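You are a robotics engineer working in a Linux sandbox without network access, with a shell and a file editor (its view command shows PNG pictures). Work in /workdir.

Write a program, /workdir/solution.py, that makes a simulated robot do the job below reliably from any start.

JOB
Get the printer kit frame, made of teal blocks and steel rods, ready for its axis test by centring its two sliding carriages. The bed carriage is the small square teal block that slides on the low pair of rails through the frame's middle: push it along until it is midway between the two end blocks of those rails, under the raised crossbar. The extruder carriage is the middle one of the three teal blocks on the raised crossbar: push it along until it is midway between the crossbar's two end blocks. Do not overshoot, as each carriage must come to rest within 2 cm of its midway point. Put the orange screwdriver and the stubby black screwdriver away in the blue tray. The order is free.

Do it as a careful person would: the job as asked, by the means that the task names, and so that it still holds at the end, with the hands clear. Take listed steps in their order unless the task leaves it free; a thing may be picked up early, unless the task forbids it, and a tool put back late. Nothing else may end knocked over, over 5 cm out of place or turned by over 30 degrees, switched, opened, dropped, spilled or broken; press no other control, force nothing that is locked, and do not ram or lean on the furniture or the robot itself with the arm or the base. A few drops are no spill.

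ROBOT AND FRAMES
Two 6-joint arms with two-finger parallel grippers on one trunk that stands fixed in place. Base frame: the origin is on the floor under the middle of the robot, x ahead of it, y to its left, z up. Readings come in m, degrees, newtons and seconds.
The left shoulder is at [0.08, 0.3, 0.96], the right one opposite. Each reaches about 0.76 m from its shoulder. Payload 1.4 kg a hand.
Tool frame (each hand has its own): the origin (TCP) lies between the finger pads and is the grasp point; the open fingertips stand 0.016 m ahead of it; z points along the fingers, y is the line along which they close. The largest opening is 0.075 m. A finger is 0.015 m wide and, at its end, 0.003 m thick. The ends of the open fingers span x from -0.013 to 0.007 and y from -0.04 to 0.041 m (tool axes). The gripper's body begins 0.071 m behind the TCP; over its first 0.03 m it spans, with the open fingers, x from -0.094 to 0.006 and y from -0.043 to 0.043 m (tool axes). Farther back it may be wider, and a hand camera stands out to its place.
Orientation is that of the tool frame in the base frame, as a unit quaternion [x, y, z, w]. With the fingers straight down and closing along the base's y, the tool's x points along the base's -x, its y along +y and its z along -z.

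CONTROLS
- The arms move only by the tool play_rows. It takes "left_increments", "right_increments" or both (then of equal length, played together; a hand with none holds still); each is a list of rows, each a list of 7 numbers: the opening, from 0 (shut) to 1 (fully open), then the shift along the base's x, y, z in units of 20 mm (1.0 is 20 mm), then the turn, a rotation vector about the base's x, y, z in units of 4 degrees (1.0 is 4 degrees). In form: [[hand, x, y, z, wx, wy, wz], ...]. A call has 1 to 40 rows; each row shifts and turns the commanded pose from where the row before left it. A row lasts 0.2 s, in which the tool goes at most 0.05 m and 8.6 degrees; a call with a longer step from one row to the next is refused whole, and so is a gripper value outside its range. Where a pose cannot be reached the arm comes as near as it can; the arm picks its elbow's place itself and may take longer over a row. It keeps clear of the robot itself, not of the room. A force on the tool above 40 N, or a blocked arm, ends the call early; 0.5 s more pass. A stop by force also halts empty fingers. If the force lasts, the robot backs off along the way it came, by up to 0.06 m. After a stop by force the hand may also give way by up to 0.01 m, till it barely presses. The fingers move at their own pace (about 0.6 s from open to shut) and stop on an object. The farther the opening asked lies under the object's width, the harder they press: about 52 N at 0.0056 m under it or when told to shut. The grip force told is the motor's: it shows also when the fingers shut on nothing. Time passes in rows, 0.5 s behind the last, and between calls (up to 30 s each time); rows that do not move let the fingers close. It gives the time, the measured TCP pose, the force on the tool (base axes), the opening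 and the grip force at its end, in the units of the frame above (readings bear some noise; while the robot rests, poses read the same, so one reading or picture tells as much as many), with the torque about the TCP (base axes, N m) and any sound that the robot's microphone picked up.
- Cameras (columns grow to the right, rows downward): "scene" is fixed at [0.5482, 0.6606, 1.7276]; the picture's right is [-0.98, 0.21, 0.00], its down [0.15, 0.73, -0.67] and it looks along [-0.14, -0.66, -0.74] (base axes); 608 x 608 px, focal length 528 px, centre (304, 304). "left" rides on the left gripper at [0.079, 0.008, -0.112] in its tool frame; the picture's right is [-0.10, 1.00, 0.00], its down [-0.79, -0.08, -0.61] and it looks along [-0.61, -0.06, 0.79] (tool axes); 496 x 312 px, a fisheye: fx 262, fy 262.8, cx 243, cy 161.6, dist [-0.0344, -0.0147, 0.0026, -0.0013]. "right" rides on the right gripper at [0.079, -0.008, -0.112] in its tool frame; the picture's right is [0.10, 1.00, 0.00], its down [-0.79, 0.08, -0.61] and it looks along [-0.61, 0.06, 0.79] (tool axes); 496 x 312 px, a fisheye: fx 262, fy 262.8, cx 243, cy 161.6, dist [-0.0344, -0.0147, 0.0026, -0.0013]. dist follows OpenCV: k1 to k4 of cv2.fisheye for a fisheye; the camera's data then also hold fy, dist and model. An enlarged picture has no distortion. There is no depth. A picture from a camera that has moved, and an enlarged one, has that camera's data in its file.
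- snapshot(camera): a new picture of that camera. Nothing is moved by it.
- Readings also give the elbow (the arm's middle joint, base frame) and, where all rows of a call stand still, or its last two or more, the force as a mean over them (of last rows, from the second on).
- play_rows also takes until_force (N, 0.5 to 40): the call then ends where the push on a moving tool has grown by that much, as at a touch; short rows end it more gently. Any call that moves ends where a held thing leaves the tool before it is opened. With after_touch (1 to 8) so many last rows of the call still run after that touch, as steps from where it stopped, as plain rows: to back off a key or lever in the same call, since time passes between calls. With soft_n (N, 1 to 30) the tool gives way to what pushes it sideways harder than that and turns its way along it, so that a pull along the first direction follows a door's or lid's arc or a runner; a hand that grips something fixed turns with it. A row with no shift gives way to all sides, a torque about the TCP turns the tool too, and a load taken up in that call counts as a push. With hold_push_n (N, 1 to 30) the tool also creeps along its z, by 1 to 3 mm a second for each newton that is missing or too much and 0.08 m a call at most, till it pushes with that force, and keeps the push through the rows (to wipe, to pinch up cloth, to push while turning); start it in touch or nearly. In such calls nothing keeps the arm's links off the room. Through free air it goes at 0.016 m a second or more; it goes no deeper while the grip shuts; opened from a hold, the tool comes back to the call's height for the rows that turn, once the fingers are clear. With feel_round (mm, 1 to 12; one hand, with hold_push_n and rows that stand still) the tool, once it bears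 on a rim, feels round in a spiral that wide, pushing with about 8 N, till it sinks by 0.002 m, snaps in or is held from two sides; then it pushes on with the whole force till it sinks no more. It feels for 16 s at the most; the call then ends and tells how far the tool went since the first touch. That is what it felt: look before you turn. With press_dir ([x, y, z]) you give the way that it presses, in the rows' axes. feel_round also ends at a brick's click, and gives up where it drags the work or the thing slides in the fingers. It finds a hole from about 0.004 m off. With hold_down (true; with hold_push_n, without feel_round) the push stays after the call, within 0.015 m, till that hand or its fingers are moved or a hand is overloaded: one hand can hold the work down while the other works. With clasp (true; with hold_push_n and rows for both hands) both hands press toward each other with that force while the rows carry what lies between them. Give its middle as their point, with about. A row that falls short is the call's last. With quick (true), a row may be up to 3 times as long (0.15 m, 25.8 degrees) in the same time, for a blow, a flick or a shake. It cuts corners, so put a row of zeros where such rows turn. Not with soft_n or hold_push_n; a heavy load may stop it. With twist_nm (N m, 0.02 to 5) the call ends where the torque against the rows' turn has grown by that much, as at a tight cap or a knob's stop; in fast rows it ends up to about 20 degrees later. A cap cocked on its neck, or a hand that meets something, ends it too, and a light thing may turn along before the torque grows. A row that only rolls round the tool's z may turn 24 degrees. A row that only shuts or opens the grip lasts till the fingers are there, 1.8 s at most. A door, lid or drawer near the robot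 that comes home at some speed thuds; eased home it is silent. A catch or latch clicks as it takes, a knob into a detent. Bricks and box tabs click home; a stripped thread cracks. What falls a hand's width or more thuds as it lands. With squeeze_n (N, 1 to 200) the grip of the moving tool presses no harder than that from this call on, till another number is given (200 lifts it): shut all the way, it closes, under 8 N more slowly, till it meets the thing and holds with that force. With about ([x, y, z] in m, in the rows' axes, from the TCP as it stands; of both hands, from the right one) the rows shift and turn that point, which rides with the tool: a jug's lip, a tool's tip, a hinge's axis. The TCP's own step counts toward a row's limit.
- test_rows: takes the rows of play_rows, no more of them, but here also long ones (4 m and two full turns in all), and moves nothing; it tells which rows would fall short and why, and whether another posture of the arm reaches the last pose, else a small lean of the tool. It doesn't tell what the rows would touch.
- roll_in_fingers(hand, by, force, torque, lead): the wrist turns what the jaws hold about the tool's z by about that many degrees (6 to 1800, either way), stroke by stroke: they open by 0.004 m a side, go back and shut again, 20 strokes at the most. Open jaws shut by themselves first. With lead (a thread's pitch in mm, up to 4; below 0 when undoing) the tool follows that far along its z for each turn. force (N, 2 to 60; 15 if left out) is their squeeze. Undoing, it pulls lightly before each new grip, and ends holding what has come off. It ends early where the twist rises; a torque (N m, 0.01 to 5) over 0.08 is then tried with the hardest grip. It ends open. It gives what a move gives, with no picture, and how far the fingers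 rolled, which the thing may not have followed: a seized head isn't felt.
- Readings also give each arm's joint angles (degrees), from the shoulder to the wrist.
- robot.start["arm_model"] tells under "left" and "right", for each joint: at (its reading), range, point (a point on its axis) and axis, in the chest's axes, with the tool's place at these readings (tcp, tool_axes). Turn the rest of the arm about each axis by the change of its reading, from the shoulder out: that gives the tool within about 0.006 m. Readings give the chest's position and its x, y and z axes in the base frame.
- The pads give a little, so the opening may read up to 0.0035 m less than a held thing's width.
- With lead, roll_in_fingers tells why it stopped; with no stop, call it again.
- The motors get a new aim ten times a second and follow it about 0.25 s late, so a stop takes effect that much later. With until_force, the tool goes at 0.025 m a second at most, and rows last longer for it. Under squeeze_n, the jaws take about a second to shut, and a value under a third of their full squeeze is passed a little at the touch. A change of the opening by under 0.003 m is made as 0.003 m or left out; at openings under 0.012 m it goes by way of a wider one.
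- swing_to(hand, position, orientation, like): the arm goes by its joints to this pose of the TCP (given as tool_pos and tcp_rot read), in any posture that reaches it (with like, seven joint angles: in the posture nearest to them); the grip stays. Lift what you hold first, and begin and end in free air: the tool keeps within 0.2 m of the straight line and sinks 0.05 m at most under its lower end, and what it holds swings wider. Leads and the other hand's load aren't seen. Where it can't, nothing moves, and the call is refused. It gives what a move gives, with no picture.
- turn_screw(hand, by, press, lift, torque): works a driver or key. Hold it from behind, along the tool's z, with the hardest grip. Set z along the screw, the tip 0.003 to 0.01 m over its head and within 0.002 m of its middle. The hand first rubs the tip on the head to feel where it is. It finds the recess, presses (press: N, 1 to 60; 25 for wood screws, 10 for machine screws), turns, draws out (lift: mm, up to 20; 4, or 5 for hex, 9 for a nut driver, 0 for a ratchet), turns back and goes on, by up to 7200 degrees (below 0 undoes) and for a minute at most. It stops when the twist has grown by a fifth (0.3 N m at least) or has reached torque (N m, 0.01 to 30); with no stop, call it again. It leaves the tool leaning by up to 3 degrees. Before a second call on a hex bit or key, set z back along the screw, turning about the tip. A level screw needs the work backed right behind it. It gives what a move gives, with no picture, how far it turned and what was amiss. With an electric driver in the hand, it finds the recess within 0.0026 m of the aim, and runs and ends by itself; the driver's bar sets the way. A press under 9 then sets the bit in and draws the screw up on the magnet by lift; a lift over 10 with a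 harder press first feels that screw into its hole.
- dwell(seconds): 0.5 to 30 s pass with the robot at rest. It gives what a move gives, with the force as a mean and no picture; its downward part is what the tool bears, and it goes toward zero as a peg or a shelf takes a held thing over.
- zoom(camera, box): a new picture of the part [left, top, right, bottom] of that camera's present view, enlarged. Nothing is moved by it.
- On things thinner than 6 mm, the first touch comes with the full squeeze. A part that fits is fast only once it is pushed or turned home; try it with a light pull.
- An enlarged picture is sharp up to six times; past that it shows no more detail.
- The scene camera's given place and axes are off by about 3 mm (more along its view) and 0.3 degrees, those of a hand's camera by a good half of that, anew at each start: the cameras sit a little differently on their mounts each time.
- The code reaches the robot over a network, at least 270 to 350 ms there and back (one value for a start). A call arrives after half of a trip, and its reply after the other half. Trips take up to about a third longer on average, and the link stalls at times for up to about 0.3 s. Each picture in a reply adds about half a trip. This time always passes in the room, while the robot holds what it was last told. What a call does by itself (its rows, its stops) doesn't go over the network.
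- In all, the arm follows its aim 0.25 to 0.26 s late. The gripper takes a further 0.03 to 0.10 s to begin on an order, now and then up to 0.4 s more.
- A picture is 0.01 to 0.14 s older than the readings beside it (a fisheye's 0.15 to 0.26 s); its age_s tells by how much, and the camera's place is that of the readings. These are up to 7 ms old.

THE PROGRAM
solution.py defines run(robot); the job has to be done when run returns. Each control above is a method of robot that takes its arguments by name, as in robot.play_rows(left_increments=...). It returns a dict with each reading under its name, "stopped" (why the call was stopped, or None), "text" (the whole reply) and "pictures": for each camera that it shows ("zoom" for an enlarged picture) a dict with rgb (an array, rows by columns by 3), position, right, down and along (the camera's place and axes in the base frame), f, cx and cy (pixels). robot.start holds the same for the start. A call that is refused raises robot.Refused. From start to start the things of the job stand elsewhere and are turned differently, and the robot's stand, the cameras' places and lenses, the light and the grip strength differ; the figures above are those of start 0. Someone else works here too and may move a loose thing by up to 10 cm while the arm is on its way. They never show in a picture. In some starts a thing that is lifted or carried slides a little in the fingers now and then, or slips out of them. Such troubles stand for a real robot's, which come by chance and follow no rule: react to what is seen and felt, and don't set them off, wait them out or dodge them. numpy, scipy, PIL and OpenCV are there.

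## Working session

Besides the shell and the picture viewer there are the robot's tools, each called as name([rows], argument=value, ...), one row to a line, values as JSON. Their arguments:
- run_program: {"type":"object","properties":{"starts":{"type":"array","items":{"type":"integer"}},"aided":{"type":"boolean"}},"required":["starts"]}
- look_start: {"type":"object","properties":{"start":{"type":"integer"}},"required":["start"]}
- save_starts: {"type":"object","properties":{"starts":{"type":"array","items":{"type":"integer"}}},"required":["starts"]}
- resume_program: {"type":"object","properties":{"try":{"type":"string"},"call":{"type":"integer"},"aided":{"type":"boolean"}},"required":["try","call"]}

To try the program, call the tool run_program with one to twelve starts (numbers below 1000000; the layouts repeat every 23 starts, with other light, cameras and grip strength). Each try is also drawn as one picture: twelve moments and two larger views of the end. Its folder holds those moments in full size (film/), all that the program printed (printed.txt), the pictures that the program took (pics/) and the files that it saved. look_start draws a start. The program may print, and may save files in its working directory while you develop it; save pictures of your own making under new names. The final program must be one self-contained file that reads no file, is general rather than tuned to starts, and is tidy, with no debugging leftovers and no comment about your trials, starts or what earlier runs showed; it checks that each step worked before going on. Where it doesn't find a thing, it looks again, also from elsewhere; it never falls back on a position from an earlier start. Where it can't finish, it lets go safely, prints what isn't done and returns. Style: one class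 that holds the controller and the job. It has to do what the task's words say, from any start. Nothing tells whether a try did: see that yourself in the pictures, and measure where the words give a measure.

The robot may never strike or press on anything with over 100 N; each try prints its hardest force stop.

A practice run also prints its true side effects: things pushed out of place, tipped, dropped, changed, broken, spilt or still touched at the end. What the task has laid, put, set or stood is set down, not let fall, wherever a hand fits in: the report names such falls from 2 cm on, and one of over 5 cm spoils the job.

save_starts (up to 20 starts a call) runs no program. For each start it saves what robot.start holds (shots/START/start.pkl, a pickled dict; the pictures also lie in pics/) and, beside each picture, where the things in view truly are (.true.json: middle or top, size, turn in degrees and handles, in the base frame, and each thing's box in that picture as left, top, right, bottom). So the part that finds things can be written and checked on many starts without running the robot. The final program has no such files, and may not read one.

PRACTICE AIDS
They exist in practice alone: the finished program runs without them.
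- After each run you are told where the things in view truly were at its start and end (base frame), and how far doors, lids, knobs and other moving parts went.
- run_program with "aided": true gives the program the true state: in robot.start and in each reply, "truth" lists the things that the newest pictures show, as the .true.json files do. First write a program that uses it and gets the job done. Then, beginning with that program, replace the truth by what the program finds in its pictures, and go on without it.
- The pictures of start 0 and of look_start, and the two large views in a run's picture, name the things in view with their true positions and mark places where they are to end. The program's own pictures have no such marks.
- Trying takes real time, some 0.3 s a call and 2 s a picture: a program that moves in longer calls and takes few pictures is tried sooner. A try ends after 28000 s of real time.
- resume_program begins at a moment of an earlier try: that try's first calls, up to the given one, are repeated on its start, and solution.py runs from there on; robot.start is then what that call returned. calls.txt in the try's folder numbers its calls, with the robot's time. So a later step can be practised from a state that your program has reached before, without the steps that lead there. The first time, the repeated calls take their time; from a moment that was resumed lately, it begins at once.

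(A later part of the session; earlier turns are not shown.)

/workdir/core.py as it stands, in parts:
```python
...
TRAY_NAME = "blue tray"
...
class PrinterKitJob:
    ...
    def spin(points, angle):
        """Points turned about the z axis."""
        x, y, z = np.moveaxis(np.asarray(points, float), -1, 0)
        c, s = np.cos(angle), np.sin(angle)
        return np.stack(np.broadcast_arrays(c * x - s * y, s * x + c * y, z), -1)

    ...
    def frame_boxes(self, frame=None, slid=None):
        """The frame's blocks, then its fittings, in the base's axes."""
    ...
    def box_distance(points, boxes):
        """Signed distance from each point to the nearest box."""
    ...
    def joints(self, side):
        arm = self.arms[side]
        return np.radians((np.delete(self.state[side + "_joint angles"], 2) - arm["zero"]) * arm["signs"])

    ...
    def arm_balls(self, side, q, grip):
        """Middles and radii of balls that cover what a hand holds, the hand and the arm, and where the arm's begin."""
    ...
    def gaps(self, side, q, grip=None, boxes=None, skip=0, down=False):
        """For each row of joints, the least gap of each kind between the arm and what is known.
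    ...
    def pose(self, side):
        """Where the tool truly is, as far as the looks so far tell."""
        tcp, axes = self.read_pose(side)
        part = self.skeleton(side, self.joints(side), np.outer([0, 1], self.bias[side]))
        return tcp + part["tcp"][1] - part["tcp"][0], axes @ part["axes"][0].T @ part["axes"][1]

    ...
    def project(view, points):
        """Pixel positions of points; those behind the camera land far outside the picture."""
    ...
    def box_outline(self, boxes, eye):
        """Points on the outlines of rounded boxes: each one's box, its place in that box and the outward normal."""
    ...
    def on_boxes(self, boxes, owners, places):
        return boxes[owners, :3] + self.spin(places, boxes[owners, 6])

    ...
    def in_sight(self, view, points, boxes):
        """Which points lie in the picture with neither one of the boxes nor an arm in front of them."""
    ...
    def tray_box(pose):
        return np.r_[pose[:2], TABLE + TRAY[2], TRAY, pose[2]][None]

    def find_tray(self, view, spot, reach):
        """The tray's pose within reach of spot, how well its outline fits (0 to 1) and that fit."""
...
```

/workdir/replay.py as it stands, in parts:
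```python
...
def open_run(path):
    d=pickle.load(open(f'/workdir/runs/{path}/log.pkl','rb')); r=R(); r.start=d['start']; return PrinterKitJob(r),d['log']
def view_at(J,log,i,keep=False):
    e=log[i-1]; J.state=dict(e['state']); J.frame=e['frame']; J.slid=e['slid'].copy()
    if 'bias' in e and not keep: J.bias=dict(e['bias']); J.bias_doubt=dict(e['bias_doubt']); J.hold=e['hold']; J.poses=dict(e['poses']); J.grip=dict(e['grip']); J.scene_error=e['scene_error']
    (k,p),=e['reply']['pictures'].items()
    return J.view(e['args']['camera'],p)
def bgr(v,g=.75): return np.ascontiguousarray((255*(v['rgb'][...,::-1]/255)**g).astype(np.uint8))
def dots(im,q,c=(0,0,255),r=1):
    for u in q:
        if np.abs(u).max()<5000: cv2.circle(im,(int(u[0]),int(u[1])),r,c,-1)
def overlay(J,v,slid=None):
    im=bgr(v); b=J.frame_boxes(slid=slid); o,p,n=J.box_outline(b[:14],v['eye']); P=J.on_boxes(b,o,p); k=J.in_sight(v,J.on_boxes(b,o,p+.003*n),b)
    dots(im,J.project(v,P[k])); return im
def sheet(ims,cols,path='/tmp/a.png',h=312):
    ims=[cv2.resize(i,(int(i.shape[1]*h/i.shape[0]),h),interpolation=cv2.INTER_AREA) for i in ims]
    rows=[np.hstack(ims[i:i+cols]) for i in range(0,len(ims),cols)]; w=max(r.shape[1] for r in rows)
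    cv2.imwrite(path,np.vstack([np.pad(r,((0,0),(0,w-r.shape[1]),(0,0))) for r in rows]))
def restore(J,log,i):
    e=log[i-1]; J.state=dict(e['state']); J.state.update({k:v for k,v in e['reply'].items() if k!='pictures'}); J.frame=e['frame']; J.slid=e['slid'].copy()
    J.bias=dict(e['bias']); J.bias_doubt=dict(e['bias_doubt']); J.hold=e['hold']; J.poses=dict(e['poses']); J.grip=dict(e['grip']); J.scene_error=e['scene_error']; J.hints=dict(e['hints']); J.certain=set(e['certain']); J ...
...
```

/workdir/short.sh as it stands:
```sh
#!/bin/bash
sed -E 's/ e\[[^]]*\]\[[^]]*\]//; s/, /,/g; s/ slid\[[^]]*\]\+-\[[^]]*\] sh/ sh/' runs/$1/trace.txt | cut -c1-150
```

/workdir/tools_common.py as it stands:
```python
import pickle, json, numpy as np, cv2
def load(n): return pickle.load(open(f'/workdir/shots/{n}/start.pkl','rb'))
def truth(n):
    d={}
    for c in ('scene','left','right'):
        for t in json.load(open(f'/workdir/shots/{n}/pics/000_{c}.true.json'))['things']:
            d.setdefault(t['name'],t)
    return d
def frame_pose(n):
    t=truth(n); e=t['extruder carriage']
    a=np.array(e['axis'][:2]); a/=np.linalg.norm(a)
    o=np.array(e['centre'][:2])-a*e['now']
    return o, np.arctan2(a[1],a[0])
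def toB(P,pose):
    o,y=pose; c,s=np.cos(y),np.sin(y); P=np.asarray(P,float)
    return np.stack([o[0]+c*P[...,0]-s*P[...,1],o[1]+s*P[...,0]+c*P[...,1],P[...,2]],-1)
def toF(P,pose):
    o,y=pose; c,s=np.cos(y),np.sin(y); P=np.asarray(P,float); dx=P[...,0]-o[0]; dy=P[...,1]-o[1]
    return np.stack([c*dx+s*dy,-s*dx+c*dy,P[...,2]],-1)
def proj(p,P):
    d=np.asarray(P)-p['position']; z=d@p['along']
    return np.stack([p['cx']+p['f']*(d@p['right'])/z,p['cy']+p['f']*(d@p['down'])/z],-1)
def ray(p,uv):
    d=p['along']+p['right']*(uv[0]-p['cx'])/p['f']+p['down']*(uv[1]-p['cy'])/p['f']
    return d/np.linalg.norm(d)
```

```bash
cd /workdir; export OMP_NUM_THREADS=1; ./short.sh 020_start141 | awk '$1>=81 && $1<=92' | cut -c1-120;  ./short.sh 020_start146 | awk '$1>=79 && $1<=88'| cut -c1-120; cat > /tmp/r9.py <<'E'
import sys; sys.path.insert(0,'/workdir')
from replay import *
ims=[]
for run,lo in (('020_start141',82),('020_start146',80)):
    J,log=open_run(run)
    i=[k for k in range(lo,lo+12) if log[k-1]['call']=='snapshot' and log[k-1]['args']['camera']!='scene'][0]
    v=view_at(J,log,i); im=bgr(v); b=J.tray_box(J.poses[TRAY_NAME]); o,p,n=J.box_outline(b,v['eye']); P=J.on_boxes(b,o,p); k=J.in_sight(v,P,J.frame_boxes())
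    dots(im,J.project(v,P[k]),(0,255,0)); dots(im,J.project(v,P[~k])); ims+=[im,np.dstack([(v['blue']*255).astype(np.uint8)]*3)]
    r=J.find_tray(v,J.poses[TRAY_NAME],.02); print(i,r[0],r[1],r[2]['met'],r[2]['due'],J.poses[TRAY_NAME])
J,log=open_run('020_start144')
for i in (7,9):
    v=view_at(J,log,i+0); ims.append(overlay(J,v))
restore(J,log,10); print(J.gaps('left',J.joints('left'))*1000)
sheet(ims,2,h=312)
E
python3 /tmp/r9.py
```

```text
 81   glide l [5,-8,30] off [2,0,2] z 801 F [4,-3,-1] 
 81 CARRY [213,174,773]
 82   sweep l 38 zmax 866 open 15 t 182
 82   carried cpu 2.2
 83 sight l 71/112 d0.4[2,3,0] sd[2,2,2] sh[-5,-3,-5] tw[2.4,-1.5,0.9]
 83 tray l [230,182] [232,182,149] 0.4 [0,0,0]
 83 tray l [230,182] [232,182,149] 0.4 [0,0,0]
 83 SEARCH blue tray t 182
 85 tray s [230,182] [230,183,62] 0.91 [0,0,0]
 86   glide l [-3,-1,-8] off [2,-2,2] z 817 F [0,0,2] 
 87   glide l [-2,2,-2] off [1,0,0] z 815 F [-1,0,2] 
 88 sight l 66/106 d0.1[0,1,0] sd[2,2,2] sh[-5,-2,-5] tw[2.3,-1.4,1.0]
 88 tray l [230,183] [224,188,149] 0.47 [0,0,-1]
 88 tray l [230,183] [224,188,149] 0.47 [0,0,-1]
 88 SEARCH blue tray t 187
 90 tray s [230,183] [230,183,62] 0.9 [0,0,0]
 91   glide l [-1,0,0] off [0,0,0] z 815 F [0,0,1] 
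 92 sight l 61/106 d0.1[0,0,0] sd[2,2,2] sh[-4,-2,-5] tw[2.3,-1.4,0.9]
 92 tray l [230,183] [224,188,148] 0.44 [0,0,0]
 92 tray l [230,183] [224,188,148] 0.44 [0,0,0]
 92 SEARCH blue tray t 191
 80 tray s [216,162] [217,164,45] 0.7 [0,0,0]
 81   glide r [-2,4,2] off [2,1,4] z 810 F [0,1,-2] 
 82   glide r [-2,-1,-4] off [0,1,5] z 812 F [0,-2,0] 
 83 sight r 11/18 d0.1[1,0,1] sd[3,2,3] sh[1,-1,-4] tw[-0.6,0.3,2.2]
 83 tray r [217,164] [217,167,225] 0.37 [1,0,1]
 83 tray r [217,164] [264,183,176] 0.16 [0,0,0]
 83 SEARCH blue tray t 195
 85 tray s [217,164] [217,163,45] 0.72 [0,0,0]
 86   glide r [0,-1,-5] off [0,3,4] z 811 F [-3,-6,2] 
 87   glide r [0,-3,-4] off [-1,1,0] z 807 F [-3,-4,1] 
 88 sight r 9/16 d0.1[1,0,1] sd[3,2,3] sh[1,-1,-4] tw[-0.6,0.3,2.2]
 88 tray r [217,163] [217,166,225] 0.34 [0,0,1]
 88 tray r [217,163] [264,180,86] 0.15 [0,0,0]
 88 SEARCH blue tray t 201
83 [0.23  0.182 1.087] 0.5155555555555555 29 51 [0.23  0.182 1.075]
83 [0.217 0.167 3.93 ] 0.37333333333333335 21 51 [0.217 0.164 0.791]
[[  1.094  83.928  51.094 285.427 505.655 250.478 275.479]]
```

View /tmp/a.png

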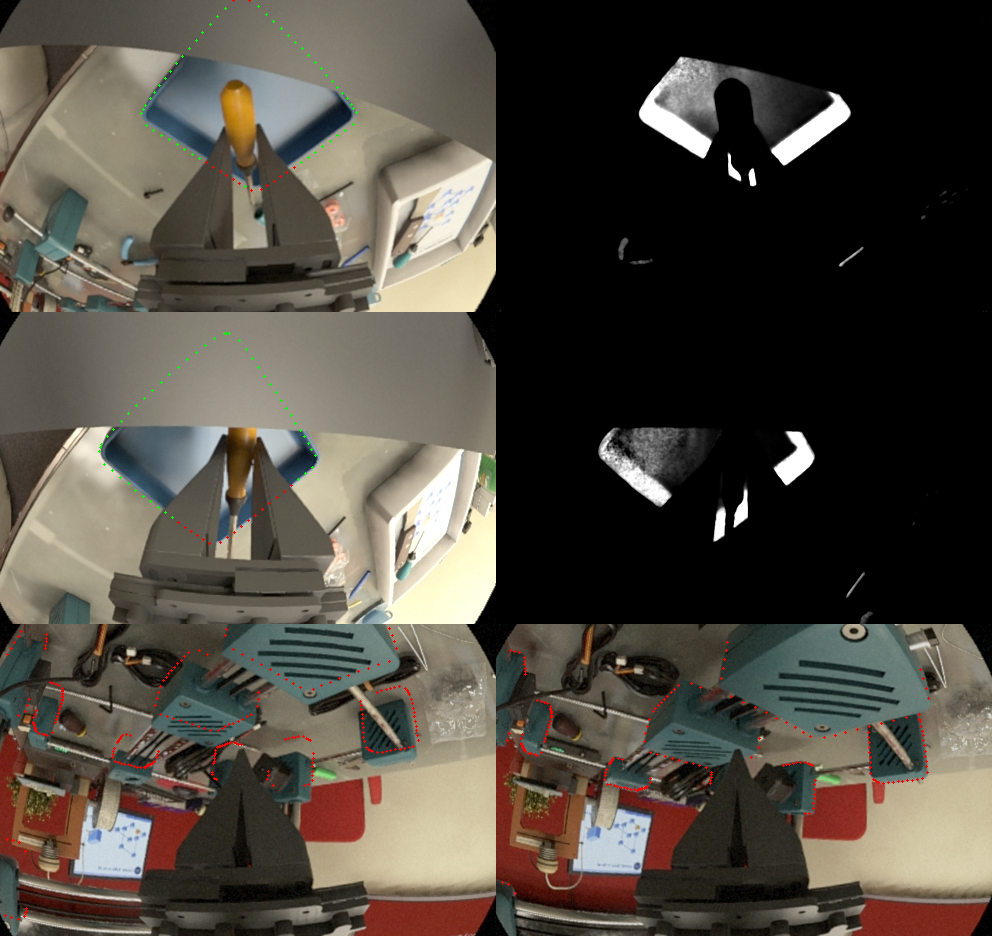

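```bash
cd /workdir; export OMP_NUM_THREADS=1; cat > /tmp/r10.py <<'E'
import sys; sys.path.insert(0,'/workdir')
from replay import *
J,log=open_run('020_start144')
print(log[9]['reply']['text'][:700]); print(np.array(log[9]['args']['left_increments']).round(2))
def show(i):
    restore(J,log,i); s='left'; balls,r,h=J.arm_balls(s,J.joints(s)[None],0.); B=J.frame_boxes()
    d=np.array([J.box_distance(balls[0],b[None])-r for b in B]); F=(J.frame[:2],J.frame[2]); tcp,A=J.pose(s)
    print(i,'tcpF',toF(tcp,F),'trueF',toF(tcp,frame_pose(6)),'z',J.spin(A[:,2],-J.frame[2]),'x',J.spin(A[:,0],-J.frame[2]),'tip',toF(tcp+A@[-.003,0,.016],frame_pose(6)))
    print([(int(k//d.shape[1]),int(k%d.shape[1]),round(float(d.ravel()[k])*1000)) for k in np.argsort(d.ravel())[:10]])
show(10)
for i,e in enumerate(log):
    if i>20 and e['call']=='play_rows' and 'left_increments' in e['args']:
        restore(J,log,i+1)
        if J.pose('left')[0][2]<.85 and J.grip['left']==0 and not J.hold: show(i+1); break
print(J.frame,frame_pose(6))
E
python3 /tmp/r10.py; ./short.sh 020_start144 | grep -A12 'PUSH 0' | tail -14
```

```text
clock: 29.9
left_tool_pos: [0.6109, 0.2994, 0.8568]
left_tcp_rot: [-0.019, 0.925, -0.095, 0.368]
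left_ft_force: [0.9, 0.8, 0.4]
left_torque: [-0.02, -0.02, -0.06]
left_opening: 0.0
left_grip_force: 0.0
left_joint angles: [-3.8, 40.0, 0.0, 88.0, 8.6, 78.0, 3.3]
left_elbow: [0.2489, 0.313, 1.1621]
right_tool_pos: [0.0635, -0.5604, 0.9525]
right_tcp_rot: [0.704, 0.71, 0.001, 0.004]
right_ft_force: [-0.6, -0.1, 0.0]
right_torque: [-0.05, 0.04, -0.01]
right_opening: 0.075
right_grip_force: 0.0
right_joint angles: [-89.5, 7.0, 0.0, 103.3, 69.3, 89.6, 0.0]
right_elbow: [0.06, -0.352, 1.222]
left joints allow a turn about the tool's z of: [120.0, -110.0]
chest position: [0.0, -0.0, 0.9599]
chest axe
[[ 0.    0.09 -0.03 -0.28 -0.01  0.   -0.01]
 [ 0.    0.18 -0.06 -0.56 -0.01  0.01 -0.03]
 [ 0.    0.18 -0.06 -0.56 -0.01  0.01 -0.03]
 [ 0.    0.09 -0.03 -0.28 -0.01  0.   -0.01]]
10 tcpF [-0.011  0.125  0.846] trueF [-0.006  0.121  0.846] z [ 0.349 -0.554 -0.755] x [-0.614  0.474 -0.632] tip [0.002 0.11  0.836]
[(26, 3, 1), (26, 2, 2), (26, 1, 7), (26, 0, 7), (26, 7, 10), (2, 11, 11), (26, 6, 11), (2, 7, 12), (2, 10, 16), (2, 6, 16)]
74 tcpF [-0.246  0.108  0.755] trueF [-0.241  0.102  0.755] z [ 0.589 -0.142 -0.796] x [ 0.061  0.989 -0.132] tip [-0.232  0.097  0.743]
[(10, 3, 17), (10, 2, 19), (10, 7, 20), (10, 6, 24), (10, 11, 24), (10, 1, 25), (10, 0, 27), (10, 15, 29), (10, 5, 30), (10, 10, 31)]
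[0.712 0.218 0.789] (array([0.704, 0.217]), np.float64(0.7853981633974483))
--
125 PUSH 0 left
126 grip l 0.0 0 41.1
127 travel l [592,307,909] t 278
128 sight l 188/248 d0.8[-6,5,-2] sd[1,1,1] sh[8,0,-14] tw[3.5,2.0,0.4]
129   glide l [19,-8,-34] off [-3,3,-2] z 871 F [-5,1,1] 
130   glide l [3,-3,2] off [1,1,1] z 874 F [-6,1,1] 
131 sight l 156/216 d0.4[0,1,0] sd[1,1,1] sh[8,1,-15] tw[3.4,1.7,0.1]
132   glide l [13,-4,-32] off [1,-1,0] z 841 F [-4,1,2] 
133   glide l [36,-32,0] off [-5,14,-2] z 839 F [-8,3,2] 
134 gauge s 0 True [52,3] -> [56,3] 70/81 d0.0[0,0,0] sd[2,2,3] slid[56,4]+-[3.6,1.6]
135   glide l [23,-20,0] off [0,0,-1] z 839 F [-11,3,2] 
136 gauge s 0 True [25,3] -> [25,3] 67/77 d0.1[0,0,0] sd[2,3,3] slid[24,3]+-[3.3,1.6]
137   glide l [10,-9,0] off [-1,0,0] z 839 F [-9,3,2] 
```

```bash
cd /workdir && wc -l src/*.py && cat src/00_head.py src/10_geometry.py
```

```text
  128 src/00_head.py
   81 src/10_geometry.py
  102 src/20_arm.py
  199 src/30_motion.py
  307 src/40_vision.py
  141 src/50_things.py
  139 src/55_search.py
  127 src/60_push.py
  361 src/70_tools.py
   37 src/80_job.py
    4 src/99_tail.py
 1626 total
"""Centre the two carriages of the printer kit frame and put two screwdrivers in the blue tray.

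The kit's parts are known by shape only; where they stand is fitted to the camera pictures.
Lengths are in metres and angles in radians unless a name says otherwise.
"""
import contextlib
import itertools

import cv2
import numpy as np
from scipy import linalg, ndimage
from scipy.spatial.transform import Rotation, Slerp

TABLE = 0.74
CLUTTER = TABLE + 0.04      # small things lie about up to this height
WORK, TALL = 0.38, TABLE + 0.25     # farther than this from the work, unknown things may stand up to that height
UP = np.array([0.0, 0.0, 1.0])
SIDES = ("left", "right")
CORNERS = np.array(list(itertools.product((-1, 1), repeat=3)))

# A box is (middle x, y, z, half size x, y, z, turn about z).  The frame's own x runs along the
# crossbar and its y points to the side with the motors.  Carriages are listed at their midway points.
BLOCKS = np.array([
    [0.0066, -0.0188, 0.8238, 0.0375, 0.0367, 0.0192, 0.053],   # bed carriage
    [0.0103, -0.0119, 1.0313, 0.0376, 0.0230, 0.0369, 0.0],     # extruder carriage
    [-0.0040, 0.1873, 0.8222, 0.0386, 0.0399, 0.0204, 0.052],   # ends of the bed rails
    [0.0174, -0.2249, 0.8239, 0.0361, 0.0430, 0.0176, 0.051],
    [-0.1851, -0.0116, 1.0283, 0.0429, 0.0224, 0.0351, 0.0],    # ends of the crossbar
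    [0.2063, -0.0122, 1.0282, 0.0435, 0.0218, 0.0357, 0.0],
    [-0.2026, -0.0349, 1.2133, 0.0187, 0.0382, 0.0390, -0.01],  # tops of the uprights
    [0.2364, -0.0342, 1.2106, 0.0181, 0.0375, 0.0380, 0.0],
    [-0.2013, -0.0323, 0.8165, 0.0182, 0.0381, 0.0398, 0.0],    # bottoms of the uprights
    [0.2380, -0.0356, 0.8186, 0.0183, 0.0380, 0.0390, 0.01],
    [-0.2073, 0.1659, 0.7806, 0.0192, 0.0385, 0.0422, 0.015],   # feet
    [0.2371, 0.1527, 0.7791, 0.0184, 0.0381, 0.0408, 0.037],
    [-0.1784, -0.2510, 0.7784, 0.0187, 0.0381, 0.0400, 0.023],
    [0.2563, -0.2515, 0.7803, 0.0180, 0.0373, 0.0400, 0.035],
])
FITTINGS = np.array([
    [0.0135, 0.0355, 1.0244, 0.0285, 0.0275, 0.0290, 0.0],      # extruder motor
    [0.0103, -0.0120, 1.0764, 0.0050, 0.0050, 0.0100, 0.0],     # extruder screw
    [-0.1900, 0.0320, 1.0295, 0.0280, 0.0245, 0.0280, 0.0],     # crossbar motor
    [-0.0040, 0.1950, 0.7830, 0.0280, 0.0280, 0.0200, 0.052],   # bed motor
    [-0.1730, -0.0330, 0.8150, 0.0120, 0.0220, 0.0220, 0.0],    # motors of the uprights
    [0.1980, -0.0330, 0.8150, 0.0230, 0.0220, 0.0220, 0.0],
    [-0.2010, -0.0335, 1.0350, 0.0070, 0.0270, 0.2300, 0.0],    # uprights
    [0.2370, -0.0335, 1.0350, 0.0070, 0.0270, 0.2300, 0.0],
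    [-0.2010, -0.0540, 1.0285, 0.0120, 0.0150, 0.0300, 0.0],    # their sleeves
    [0.2370, -0.0540, 1.0285, 0.0120, 0.0150, 0.0300, 0.0],
    [0.0170, -0.0110, 1.2430, 0.2200, 0.0060, 0.0060, 0.0],     # top rod
    [0.0110, -0.0135, 1.0285, 0.1600, 0.0060, 0.0260, 0.0],     # crossbar
    [0.0069, -0.0202, 0.8240, 0.0260, 0.1700, 0.0060, 0.052],   # bed rails
    [-0.0060, 0.2330, 0.8210, 0.0150, 0.0100, 0.0050, 0.052],   # belt screws
    [0.0100, 0.1725, 0.8110, 0.2860, 0.0045, 0.0045, -0.011],   # cross rods
    [0.0380, -0.2400, 0.8110, 0.2400, 0.0060, 0.0045, 0.0],
    [-0.1950, -0.0450, 0.7970, 0.0060, 0.1800, 0.0060, 0.056],  # side rods
    [0.2460, -0.0450, 0.7970, 0.0060, 0.1800, 0.0060, 0.056],
    [-0.1900, 0.0350, 0.9150, 0.0100, 0.0150, 0.0900, 0.0],     # hanging motor lead
])
# rides: the boxes that slide with it.  part and size: the middle (from the block's) and half size of what is
# pushed.  touch: the point of the shut fingers that is aimed at the height and depth of aim on that part.
CARRIAGES = {
    "bed carriage": dict(
        index=0, ends=[2, 3], rides=[0], axis=np.array([-0.052, 0.9986, 0.0]), travel=0.125,
        part=np.zeros(3), size=BLOCKS[0, 3:6], aim=np.array([0.0, 0.0, 0.007]),
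        touch=np.array([-0.003, 0.0, 0.016]), dips=range(35, 71, 7), with_tips=True),
    "extruder carriage": dict(
        index=1, ends=[4, 5], rides=[len(BLOCKS), 1, len(BLOCKS) + 1], axis=np.array([1.0, 0.0, 0.0]), travel=0.11,
        part=np.array([0.003, 0.047, -0.006]), size=np.array([0.030, 0.0275, 0.008]), aim=np.array([0.0, 0.0275, 0.0]),
        touch=np.array([0.007, 0.0, -0.012]), dips=range(-8, 25, 8), with_tips=False),
}
ROUNDING = 0.004

# profile: (distance from the butt, radius).  hold: the best grip point, which a screwdriver's pose refers to.
# grips: how far from there it may be gripped.  handle: the length that has the colour.  certain: how well it
# must have fitted some view before it is gripped, since other things have that colour too.
SCREWDRIVERS = {
    "orange screwdriver": dict(
        profile=np.array([(0.0, 0.0055), (0.0035, 0.0075), (0.018, 0.0082), (0.035, 0.0076), (0.050, 0.005),
                          (0.057, 0.0058), (0.065, 0.003), (0.066, 0.002), (0.112, 0.002)]),
        hold=0.028, grips=np.array([-0.01, 0.0, 0.01, 0.05, 0.07]), colour="orange", handle=0.0535, certain=0.6),
    "stubby black screwdriver": dict(
        profile=np.array([(0.0, 0.010), (0.003, 0.0118), (0.016, 0.0128), (0.028, 0.0114), (0.039, 0.009),
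                          (0.046, 0.0095), (0.054, 0.0035), (0.056, 0.0022), (0.072, 0.0022)]),
        hold=0.019, grips=np.array([-0.008, 0.0, 0.008, 0.026, 0.046]), colour="dark", handle=0.054, certain=0.72),
}
CELL = 0.001                # of the maps in which screwdrivers are sought
FAINT = 32                  # a faint edge's change of log brightness for each metre
RIM_PROBES = 60
TRAY = np.array([0.065, 0.060, 0.014])    # half size
TRAY_WALL, TRAY_FLOOR = 0.003, 0.004
TRAY_NAME = "blue tray"

# The robot's own stand: the plate that bears the arms, its column and the mast.
STAND = np.array([
    [0.04, 0.0, 0.82, 0.122, 0.433, 0.032, 0.0],
    [0.0, 0.0, 0.40, 0.08, 0.08, 0.41, 0.0],
    [0.0, 0.0, 1.25, 0.04, 0.04, 0.38, 0.0],
])
PEDESTAL = 0.073            # the radius of an arm's foot
# Balls round a hand, in the tool's axes, that the robot itself keeps off its stand and the arms' feet.
GUARDED = np.array([(0.0, -0.036, 0.009, 0.015), (0.0, 0.036, 0.009, 0.015), (-0.038, 0.0, -0.068, 0.066),
                    (0.083, 0.0, -0.12, 0.025), (-0.039, 0.0, -0.153, 0.042)])
LITTER = np.array([[0.0, 0.0, TABLE, 2.0, 2.0, 0.02, 0.0]])    # the flat things that may lie anywhere
FINGERTIP_BALLS = 12
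FINGER_BALLS = 24
UPPER_ARM_BALLS = 7
JOINT_WEIGHTS = np.array([1.3, 1.3, 1.1, 0.7, 0.5, 0.35])    # roughly how far each joint sweeps the hand
# An arm's bias is what its six joints' readings and its base's place are off by: how much that may be at
# first, and how much it may change from one look or posture to the next.
BIAS_DOUBT = np.diag([0.008, 0.008, 0.010, 0.045, 0.020, 0.035, 0.008, 0.005, 0.005]) ** 2
BIAS_DRIFT = np.diag([0.002, 0.002, 0.002, 0.005, 0.005, 0.005, 0.0015, 0.0015, 0.0015]) ** 2
SCENE_DOUBT = np.diag([0.004, 0.004, 0.004, 0.003, 0.003, 0.003]) ** 2    # of the scene camera's turn and place
HOVER = 0.06                # how far above a grasp the hand stops to look
CARRY = 0.042               # how high a screwdriver is carried where nothing is in the way
LANE = 0.012                # the spacing of the ways by which it may be carried
STROKE = 0.0375             # of each finger
SNUG, RELEASE = 0.002, 0.004    # how far each finger stands off a screwdriver just before gripping, and to let go
TOUCH = 3                   # newtons with which a hand feels for the table or the tray's floor
LEANS = np.radians(list(itertools.product((0, -20, 20), (0, -14, 14), [0])))    # of a hand that lays one down
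PARKED = np.radians([90, 7, 104, 69, 0, 0])     # the left arm's joints, swung out of the way
HAND_EYE = np.array([0.079, 0.0, -0.112])       # a hand camera's place in the tool's axes
HAND_GAZE = np.array([-0.35, 0.0, 0.937])       # the middle of what it sees past the fingers
RUN_UP = 0.014              # the gap between fingers and carriage before a push
CENTRED = 0.008             # a carriage this near its midway point is left alone
TOLERATED = 0.016           # and this near it is in place, even allowing for the cameras' error
SURE, LIKELY = 0.67, 0.47   # how well a shape must fit: to be believed anywhere, or where it is expected
LOOKS, ATTEMPTS = 22, 8     # at most, for one search and for one screwdriver


class Unfinished(Exception):
    """A step of the job could not be done."""


class PrinterKitJob:
    """The controller for both arms, the picture fitting and the job itself."""

    def __init__(self, robot):
        self.robot = robot
        self.state = dict(robot.start)
        self.random = np.random.default_rng(0)
        self.arms = {side: self.arm_geometry(side) for side in SIDES}
        self.grip = {side: 1.0 for side in SIDES}
        self.guard = 0.008                                    # the gap to leave between guarded balls and stand
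        self.hold = None                                      # how a hand holds a screwdriver, while it does
        self.bias = {side: np.zeros(9) for side in SIDES}
        self.bias_doubt = {side: BIAS_DOUBT for side in SIDES}
        self.frame = None                                     # x, y and turn of the printer frame
        self.slid = np.zeros(2)                               # each carriage's way from its midway point
        self.scene_error = np.zeros(6)                        # the scene camera's turn and shift
        self.poses = {}                                       # where the screwdrivers and the tray are known to be
        self.hints = {}                                       # roughly where a thing is to be sought
        self.certain = set()                                  # the screwdrivers that have been seen beyond doubt
        self.decoys = []                                      # where something else was taken for one

    # ---------------------------------------------------------------- geometry

    @staticmethod
    def turn(axis, angle):
        """Rotation matrices about one axis, for one angle or many."""
        return Rotation.from_rotvec(np.multiply.outer(angle, axis)).as_matrix()

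    @staticmethod
    def unit(vectors):
        return vectors / np.maximum(np.linalg.norm(vectors, axis=-1, keepdims=True), 1e-9)

    @staticmethod
    def spin(points, angle):
        """Points turned about the z axis."""
        x, y, z = np.moveaxis(np.asarray(points, float), -1, 0)
        c, s = np.cos(angle), np.sin(angle)
        return np.stack(np.broadcast_arrays(c * x - s * y, s * x + c * y, z), -1)

    def placed(self, points, pose):
        """Points of a thing that stands at pose (x, y, turn)."""
        return self.spin(points, pose[2]) + [pose[0], pose[1], 0.0]

    def frame_boxes(self, frame=None, slid=None):
        """The frame's blocks, then its fittings, in the base's axes."""
        frame = self.frame if frame is None else frame
        slid = self.slid if slid is None else slid
        boxes = np.vstack([BLOCKS, FITTINGS])
        for carriage in CARRIAGES.values():
            boxes[carriage["rides"], :3] += slid[carriage["index"]] * carriage["axis"]
        boxes[:, :3] = self.placed(boxes[:, :3], frame)
        boxes[:, 6] += frame[2]
        return boxes

    @staticmethod
    def box_distance(points, boxes):
        """Signed distance from each point to the nearest box."""
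        x, y, z = np.moveaxis(points, -1, 0)
        nearest = np.full(x.shape, np.inf)
        for cx, cy, cz, hx, hy, hz, angle in boxes:
            c, s = np.cos(angle), np.sin(angle)
            dx, dy = x - cx, y - cy
            a, b, h = np.abs(c * dx + s * dy) - hx, np.abs(c * dy - s * dx) - hy, np.abs(z - cz) - hz
            outside = np.sqrt(np.maximum(a, 0) ** 2 + np.maximum(b, 0) ** 2 + np.maximum(h, 0) ** 2)
            nearest = np.minimum(nearest, outside + np.minimum(np.maximum(np.maximum(a, b), h), 0))
        return nearest

    def ray_entry(self, eye, points, boxes):
        """Where the ray to each point enters each box, as a part of its length (inf for a miss)."""
        start = self.spin(eye - boxes[:, :3], -boxes[:, 6])
        way = self.spin((points - eye)[:, None], -boxes[:, 6])
        way[np.abs(way) < 1e-9] = 1e-9
        low, high = (-boxes[:, 3:6] - start) / way, (boxes[:, 3:6] - start) / way
        enter, leave = np.minimum(low, high).max(-1), np.maximum(low, high).min(-1)
        return np.where((enter < leave) & (leave > 0), enter, np.inf)
```

```bash
cd /workdir && cat src/55_search.py
```

```text
    # ---------------------------------------------------------------- searching the table

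    def find(self, view, name, spot, reach):
        """The pose at which the named thing best fits a view near spot, how well, and the tray's fit."""
        if name == TRAY_NAME:
            return self.find_tray(view, spot, reach)
        return *self.find_tool(view, SCREWDRIVERS[name], spot, reach), None

    def credit(self, name, pose):
        """How much more, or less, a find at pose deserves to be believed for what is known already."""
        if pose is None:
            return 0.0
        if name != TRAY_NAME and self.box_distance(np.r_[pose[:2], TABLE + 0.008], self.other_tools(name)) < 0.004:
            return -0.03
        if name in self.poses and np.hypot(*(pose - self.poses[name])[:2]) < 0.03:
            return SURE - LIKELY + 0.07 * self.in_tray(name)
        if name in self.certain:
            return 0.08 * self.bump(pose, self.hints[name], 0.12)
        return -0.15 * sum(self.bump(pose, decoy, 0.04) for decoy in self.decoys)

    def spot(self, view, name, spot):
        """Seek a thing in a view, where it is expected and then round spot; its best pose and that pose's merit.

        A pose that is sure enough is noted; what lies in the tray goes along with the tray.
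        """
        expected = self.poses.get(name)
        finds = [] if expected is None else [self.find(view, name, expected, 0.02)]
        if not finds or finds[0][1] < SURE:
            finds.append(self.find(view, name, spot, 0.14))
        pose, fitness, fit = max(finds, key=lambda found: found[1] + self.credit(name, found[0]))
        merit = fitness + self.credit(name, pose)
        if merit > SURE:
            if name == TRAY_NAME:
                self.take_over(view, fit)
                for inside in filter(self.in_tray, SCREWDRIVERS):
                    self.poses[inside] = self.poses[inside] + (pose - expected) * [1, 1, 0]
            elif fitness > SCREWDRIVERS[name]["certain"]:
                self.certain.add(name)
            self.poses[name] = self.hints[name] = pose
        return pose, merit

    def in_tray(self, name):
        """Whether both ends of a screwdriver are known to lie within the tray."""
        if name == TRAY_NAME or name not in self.poses or TRAY_NAME not in self.poses:
            return False
        ends = self.placed(self.tool_balls(SCREWDRIVERS[name])[[0, -1], :3], self.poses[name]) + (TABLE + 0.01) * UP
        return bool((self.box_distance(ends, self.tray_box(self.poses[TRAY_NAME])) < 0).all())

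    def table_cells(self, name):
        """Points of the table within reach, and how likely the named thing is to lie at each."""
        cells = np.array(list(itertools.product(np.arange(0.17, 0.75, 0.02), np.arange(-0.7, 0.71, 0.02), [TABLE + 0.01])))
        near = np.min([np.hypot(*(cells - arm["base"]).T[:2]) for arm in self.arms.values()], axis=0) < 0.66
        cells = cells[near & (self.beyond_work(cells) < 0)]
        gap = self.box_distance(cells, self.frame_boxes()[2:len(BLOCKS)])
        inside = (np.abs(self.spin(cells - np.r_[self.frame[:2], 0], -self.frame[2])[:, :2]) < 0.2).all(1)
        chance = np.exp(-gap / 0.12) * (gap > 0.01) * np.where(inside, 0.2, 1.0)
        if name in self.hints:
            chance = 0.02 * chance + self.bump(cells, self.hints[name], 0.07)
        for decoy in self.decoys:
            chance *= 1 - 0.9 * self.bump(cells, decoy, 0.05)
        return cells, chance

    @staticmethod
    def bump(cells, spot, width):
        return np.exp(-((cells[..., :2] - spot[:2]) ** 2).sum(-1) / (2 * width ** 2))

    @staticmethod
    def likeliest_square(cells, chance, reach):
        """The middle of the square of cells with the greatest chance, and which cells lie in it."""
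        within = (np.abs(cells[:, None, :2] - cells[:, :2]) < reach).all(2)
        best = (within @ chance).argmax()
        return cells[best], within[best]

    def vantage(self, cells, chance, sides, least_dip):
        """The arm and joints from which a hand camera sees the likeliest cells, and those cells.

        Only lines of sight that dip by least_dip degrees count.
        """
        boxes, options, count = self.frame_boxes(), [], 3000
        for side in sides:
            turns = self.random.uniform((0, 100 + least_dip, 0), (360, 180, 360), (count, 3))
            axes = Rotation.from_euler("ZYZ", turns, degrees=True).as_matrix()
            eyes = cells[self.random.choice(len(cells), count, p=chance / chance.sum())]
            eyes = eyes - self.random.uniform(0.21, 0.3, (count, 1)) * (axes @ HAND_GAZE)
            joints, slack = self.reach(side, eyes - axes @ HAND_EYE, axes)
            able = np.flatnonzero(slack > 0.2)
            for pick in able[self.clearance(side, joints[able]) > 0.04][:150]:
                rays = cells - eyes[pick]
                seen = self.unit(rays @ axes[pick] * [1, 0.45, 1]) @ HAND_GAZE > 0.965
                seen &= (np.linalg.norm(rays, axis=1) < 0.33) & (self.unit(rays)[:, 2] < -np.sin(np.radians(least_dip)))
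                seen[seen] = self.ray_entry(eyes[pick], cells[seen], boxes).min(1) > 1
                options.append((chance[seen].sum(), side, joints[pick], seen))
        if not options:
            raise Unfinished("no place to look from")
        return max(options, key=lambda option: option[0])[1:]

    def search(self, name):
        """Find a thing on the table: in enlarged scene pictures while they promise enough, then through the hands."""
        if not self.hold:
            self.park(*SIDES)
        cells, chance = self.table_cells(name)
        whole = self.snapshot("scene")
        in_scene = self.in_sight(whole, cells, self.frame_boxes())
        if name == TRAY_NAME:
            chance *= 0.02 + self.sample(whole["blue"], self.project(whole, cells), 0)
        lure = np.ones(len(cells))
        for _ in range(LOOKS):
            spot, square = self.likeliest_square(cells, chance * in_scene, 0.12)
            if (chance * in_scene)[square].sum() > 0.07 * chance.sum():
                view, seen = self.zoom(cells[square], 0.05), square & in_scene
                in_scene &= ~square
            else:
                sides = [self.hold["side"]] if self.hold else SIDES
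                side, joints, seen = self.vantage(cells, chance * lure, sides, 45)
                self.park(self.other(side))
                self.travel(side, joints)
                view = self.sight_frame(side)
                spot, square = self.likeliest_square(cells, chance * lure * seen, 0.12)
                in_scene[:] = False
                lure[seen & square] = 1
            pose, merit = self.spot(view, name, spot)
            if merit > SURE:
                return
            chance[seen & square] *= 0.1
            if merit > LIKELY:
                weight = (15 if view["name"] == "scene" else 5) * np.exp((merit - LIKELY) / 0.08)
                lure = np.maximum(lure, weight * self.bump(cells, pose, 0.025))
        self.poses.pop(name, None)
        raise Unfinished(f"the {name} was not found")

    def sight(self, side, *names):
        """Look for things below a hand, and search for those it does not see; whether all lay where expected."""
        view, expected = self.sight_frame(side), dict(self.poses)
        missing = [name for name in names if self.spot(view, name, self.hints[name])[1] <= SURE]
        for name in missing:
            self.search(name)
        return not missing and all(name in expected and np.hypot(*(self.poses[name] - expected[name])[:2]) < 0.025
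                                   for name in names)
```

```bash
cd /workdir && cat src/60_push.py src/80_job.py src/99_tail.py
```

```text
    # ---------------------------------------------------------------- pushing a carriage

    def pushing_tcp(self, carriage, back, axes):
        """For each set of tool axes, the TCP at which the shut fingers touch the centred carriage from side back."""
        middle = self.placed(BLOCKS[carriage["index"], :3] + carriage["part"], self.frame)
        part = np.r_[middle, carriage["size"], BLOCKS[carriage["index"], 6] + self.frame[2]][None]
        fingers = self.hand_balls(0.0)[:FINGER_BALLS]
        aim = middle + self.spin(carriage["aim"], self.frame[2]) - axes @ carriage["touch"]
        balls = aim[:, None] + fingers[:, :3] @ axes.transpose(0, 2, 1)
        leads = np.arange(0.02, 0.08, 0.001)
        gaps = (self.box_distance(balls + leads[:, None, None, None] * back, part) - 0.85 * fingers[:, 3]).min(2)
        return aim + leads[(gaps < 0).sum(0).clip(0, len(leads) - 1), None] * back

    def plan_push(self, carriage):
        """The roomiest way to push a carriage to its midway point."""
        index, way = carriage["index"], self.slid[carriage["index"]]
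        back = self.spin(np.sign(way) * carriage["axis"], self.frame[2])
        turns = np.array(list(itertools.product(range(0, 360, 4), carriage["dips"], range(0, 360, 15))), float)
        options = Rotation.from_euler("ZYZ", turns + [0, 90, 0], degrees=True).as_matrix()
        if carriage["with_tips"]:
            square = options[:, :, 2] @ -back + 0.4
        else:
            square = options[:, :, 0] @ -back - np.abs(options[:, 2, 0])
        options, square = options[square > 0.45], square[square > 0.45]
        centred = self.pushing_tcp(carriage, back, options)
        away = self.unit(UP * carriage["with_tips"] - options[:, :, 2])
        behind = centred + (abs(way) + RUN_UP) * back
        stations = [(behind + 0.07 * away, way), (behind, way), (centred + abs(way) / 2 * back, way / 2), (centred, 0.0)]
        plans = []
        for side in SIDES:
            joints, slack = zip(*[self.reach(side, tcp, options) for tcp, _ in stations])
            able = np.flatnonzero(np.min(slack, axis=0) > 0)
            if not len(able):
                continue
            fingers, body = [], []
            for q, (_, at) in zip(joints, stations):
                boxes = self.frame_boxes(slid=np.where(np.arange(2) == index, at, self.slid))
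                body.append(self.clearance(side, q[able], 0.0, boxes=boxes, skip=FINGER_BALLS))
                fingers.append(self.clearance(side, q[able], 0.0, boxes=np.delete(boxes, carriage["rides"][0], axis=0),
                                              skip=FINGERTIP_BALLS * carriage["with_tips"]))
            fingers, body, slack = np.min(fingers, axis=0), np.min(body, axis=0), np.min(slack, axis=0)[able]
            merit = (np.minimum(fingers, 0.02) + np.minimum(body, 0.04) + 0.04 * np.minimum(slack, 0.3)
                     + 0.06 * np.minimum(square[able], 0.95) - 0.002 * np.abs(joints[1][able, 4:]).sum(1))
            best = np.where(np.minimum(fingers, body) > 0.006, merit, -np.inf).argmax()
            if min(fingers[best], body[best]) > 0.006:
                pick = able[best]
                plans.append(dict(side=side, axes=options[pick], centred=centred[pick], away=away[pick], back=back,
                                  joints=joints[0][pick], merit=merit[best]))
        if not plans:
            raise Unfinished("neither hand can get behind it")
        return max(plans, key=lambda plan: plan["merit"])

    def carriage_zoom(self, carriage):
        return self.zoom(self.frame_boxes()[[carriage["index"], *carriage["ends"]], :3], 0.06)

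    def push(self, carriage):
        """Bring the shut fingers behind a carriage, push it to its midway point and draw back."""
        plan = self.plan_push(carriage)
        side, back, axes = plan["side"], plan["back"], plan["axes"]
        behind = plan["centred"] + (abs(self.slid[carriage["index"]]) + RUN_UP) * back
        self.park(self.other(side))
        self.set_grip(side, 0.0)
        self.travel(side, plan["joints"])
        if not (self.sight_frame(side)["shows_frame"] or self.gauge(self.carriage_zoom(carriage), carriage)):
            raise Unfinished("the frame does not stand where it was seen")
        try:
            self.settle(side, behind + 0.035 * plan["away"], axes)
            self.sight_frame(side)
            self.settle(side, behind, axes)
            self.nudge(carriage, plan)
        finally:
            tcp = self.pose(side)[0]
            tcp = tcp + np.clip((behind - tcp) @ back, 0.0, 0.03) * back
            self.glide(side, tcp)
            self.settle(side, tcp + 0.07 * plan["away"], axes, 2)

    def nudge(self, carriage, plan):
        """Push along the rails in shrinking steps, with a look at the carriage after each."""
        index, side, back = carriage["index"], plan["side"], plan["back"]
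        sense, way = np.sign(self.slid[index]), abs(self.slid[index])
        reckoned = plan["centred"] - self.pose(side)[0] + self.read_pose(side)[0]
        lag = 0.0
        for _ in range(10):
            left = (self.read_pose(side)[0] - reckoned) @ back
            if left < way - 0.005:
                self.slid[index] = sense * (left + lag)
                if self.gauge(self.carriage_zoom(carriage), carriage) or self.gauge(self.snapshot(side), carriage):
                    lag = min(sense * self.slid[index] - left, 0.012)
            left += lag
            if left < 0.004 or self.glide(side, self.pose(side)[0] - max(0.55 * left, min(left, 0.01)) * back, speed=0.03):
                return

    def measure(self, carriage):
        """Measure a carriage's way from its midway point: with the scene camera, or else with a hand's."""
        self.park(*SIDES)
        view = self.carriage_zoom(carriage)
        if not self.register(view, self.slid, 0.012)["good"]:
            self.find_frame()
            view = self.carriage_zoom(carriage)
        block = self.frame_boxes()[[carriage["index"]]]
        corners = self.on_boxes(block, np.zeros(8, int), CORNERS * (block[0, 3:6] + 0.006))
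        for _ in range(4):
            if self.gauge(view, carriage):
                return abs(self.slid[carriage["index"]])
            side, joints, _ = self.vantage(corners, np.ones(8), SIDES, -10)
            self.park(self.other(side))
            self.travel(side, joints)
            view = self.snapshot(side)
        raise Unfinished("no camera shows where it stands")

    def centre(self, name):
        """Push a carriage until a look shows it at its midway point."""
        carriage = CARRIAGES[name]
        way = self.measure(carriage)
        for _ in range(3):
            if way <= CENTRED:
                break
            try:
                self.push(carriage)
            except Unfinished:
                if self.measure(carriage) > TOLERATED:
                    raise
                return
            way = self.measure(carriage)
        if way > TOLERATED:
            raise Unfinished(f"it rests {way * 100:.1f} cm from its midway point")

    # ---------------------------------------------------------------- the job

    def find_frame(self):
        """Find the printer frame and its carriages: with the scene camera, or else with a hand's."""
        for name in ("scene", "scene", *SIDES):
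            found = self.locate_frame(self.snapshot(name))
            if found and found["met"] > max(40, 0.4 * found["due"]):
                self.frame, self.slid = found["frame"], found["slid"]
                if name == "scene":
                    self.scene_error = self.scene_error + found["error"]
                return
        raise Unfinished("the printer frame was not found")

    def run(self):
        """Do each step, then go over them all again until a round finds every one in order."""
        try:
            self.find_frame()
        except Unfinished as reason:
            print(f"Nothing is done: {reason}.")
            return
        steps = [(name, self.centre) for name in CARRIAGES] + [(name, self.put_away) for name in SCREWDRIVERS]
        for rounds in range(3):
            undone = {}
            for name, step in steps:
                try:
                    step(name)
                except Unfinished as reason:
                    undone[name] = reason
            if rounds and not undone:
                break
        if not self.park(*SIDES):
            undone["clearing the hands"] = "an arm could not be swung aside"
        for name, reason in undone.items():
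            print(f"Not done: {name}: {reason}.")
        if not undone:
            print("Both carriages are centred and both screwdrivers lie in the blue tray.")


def run(robot):
    PrinterKitJob(robot).run()
```

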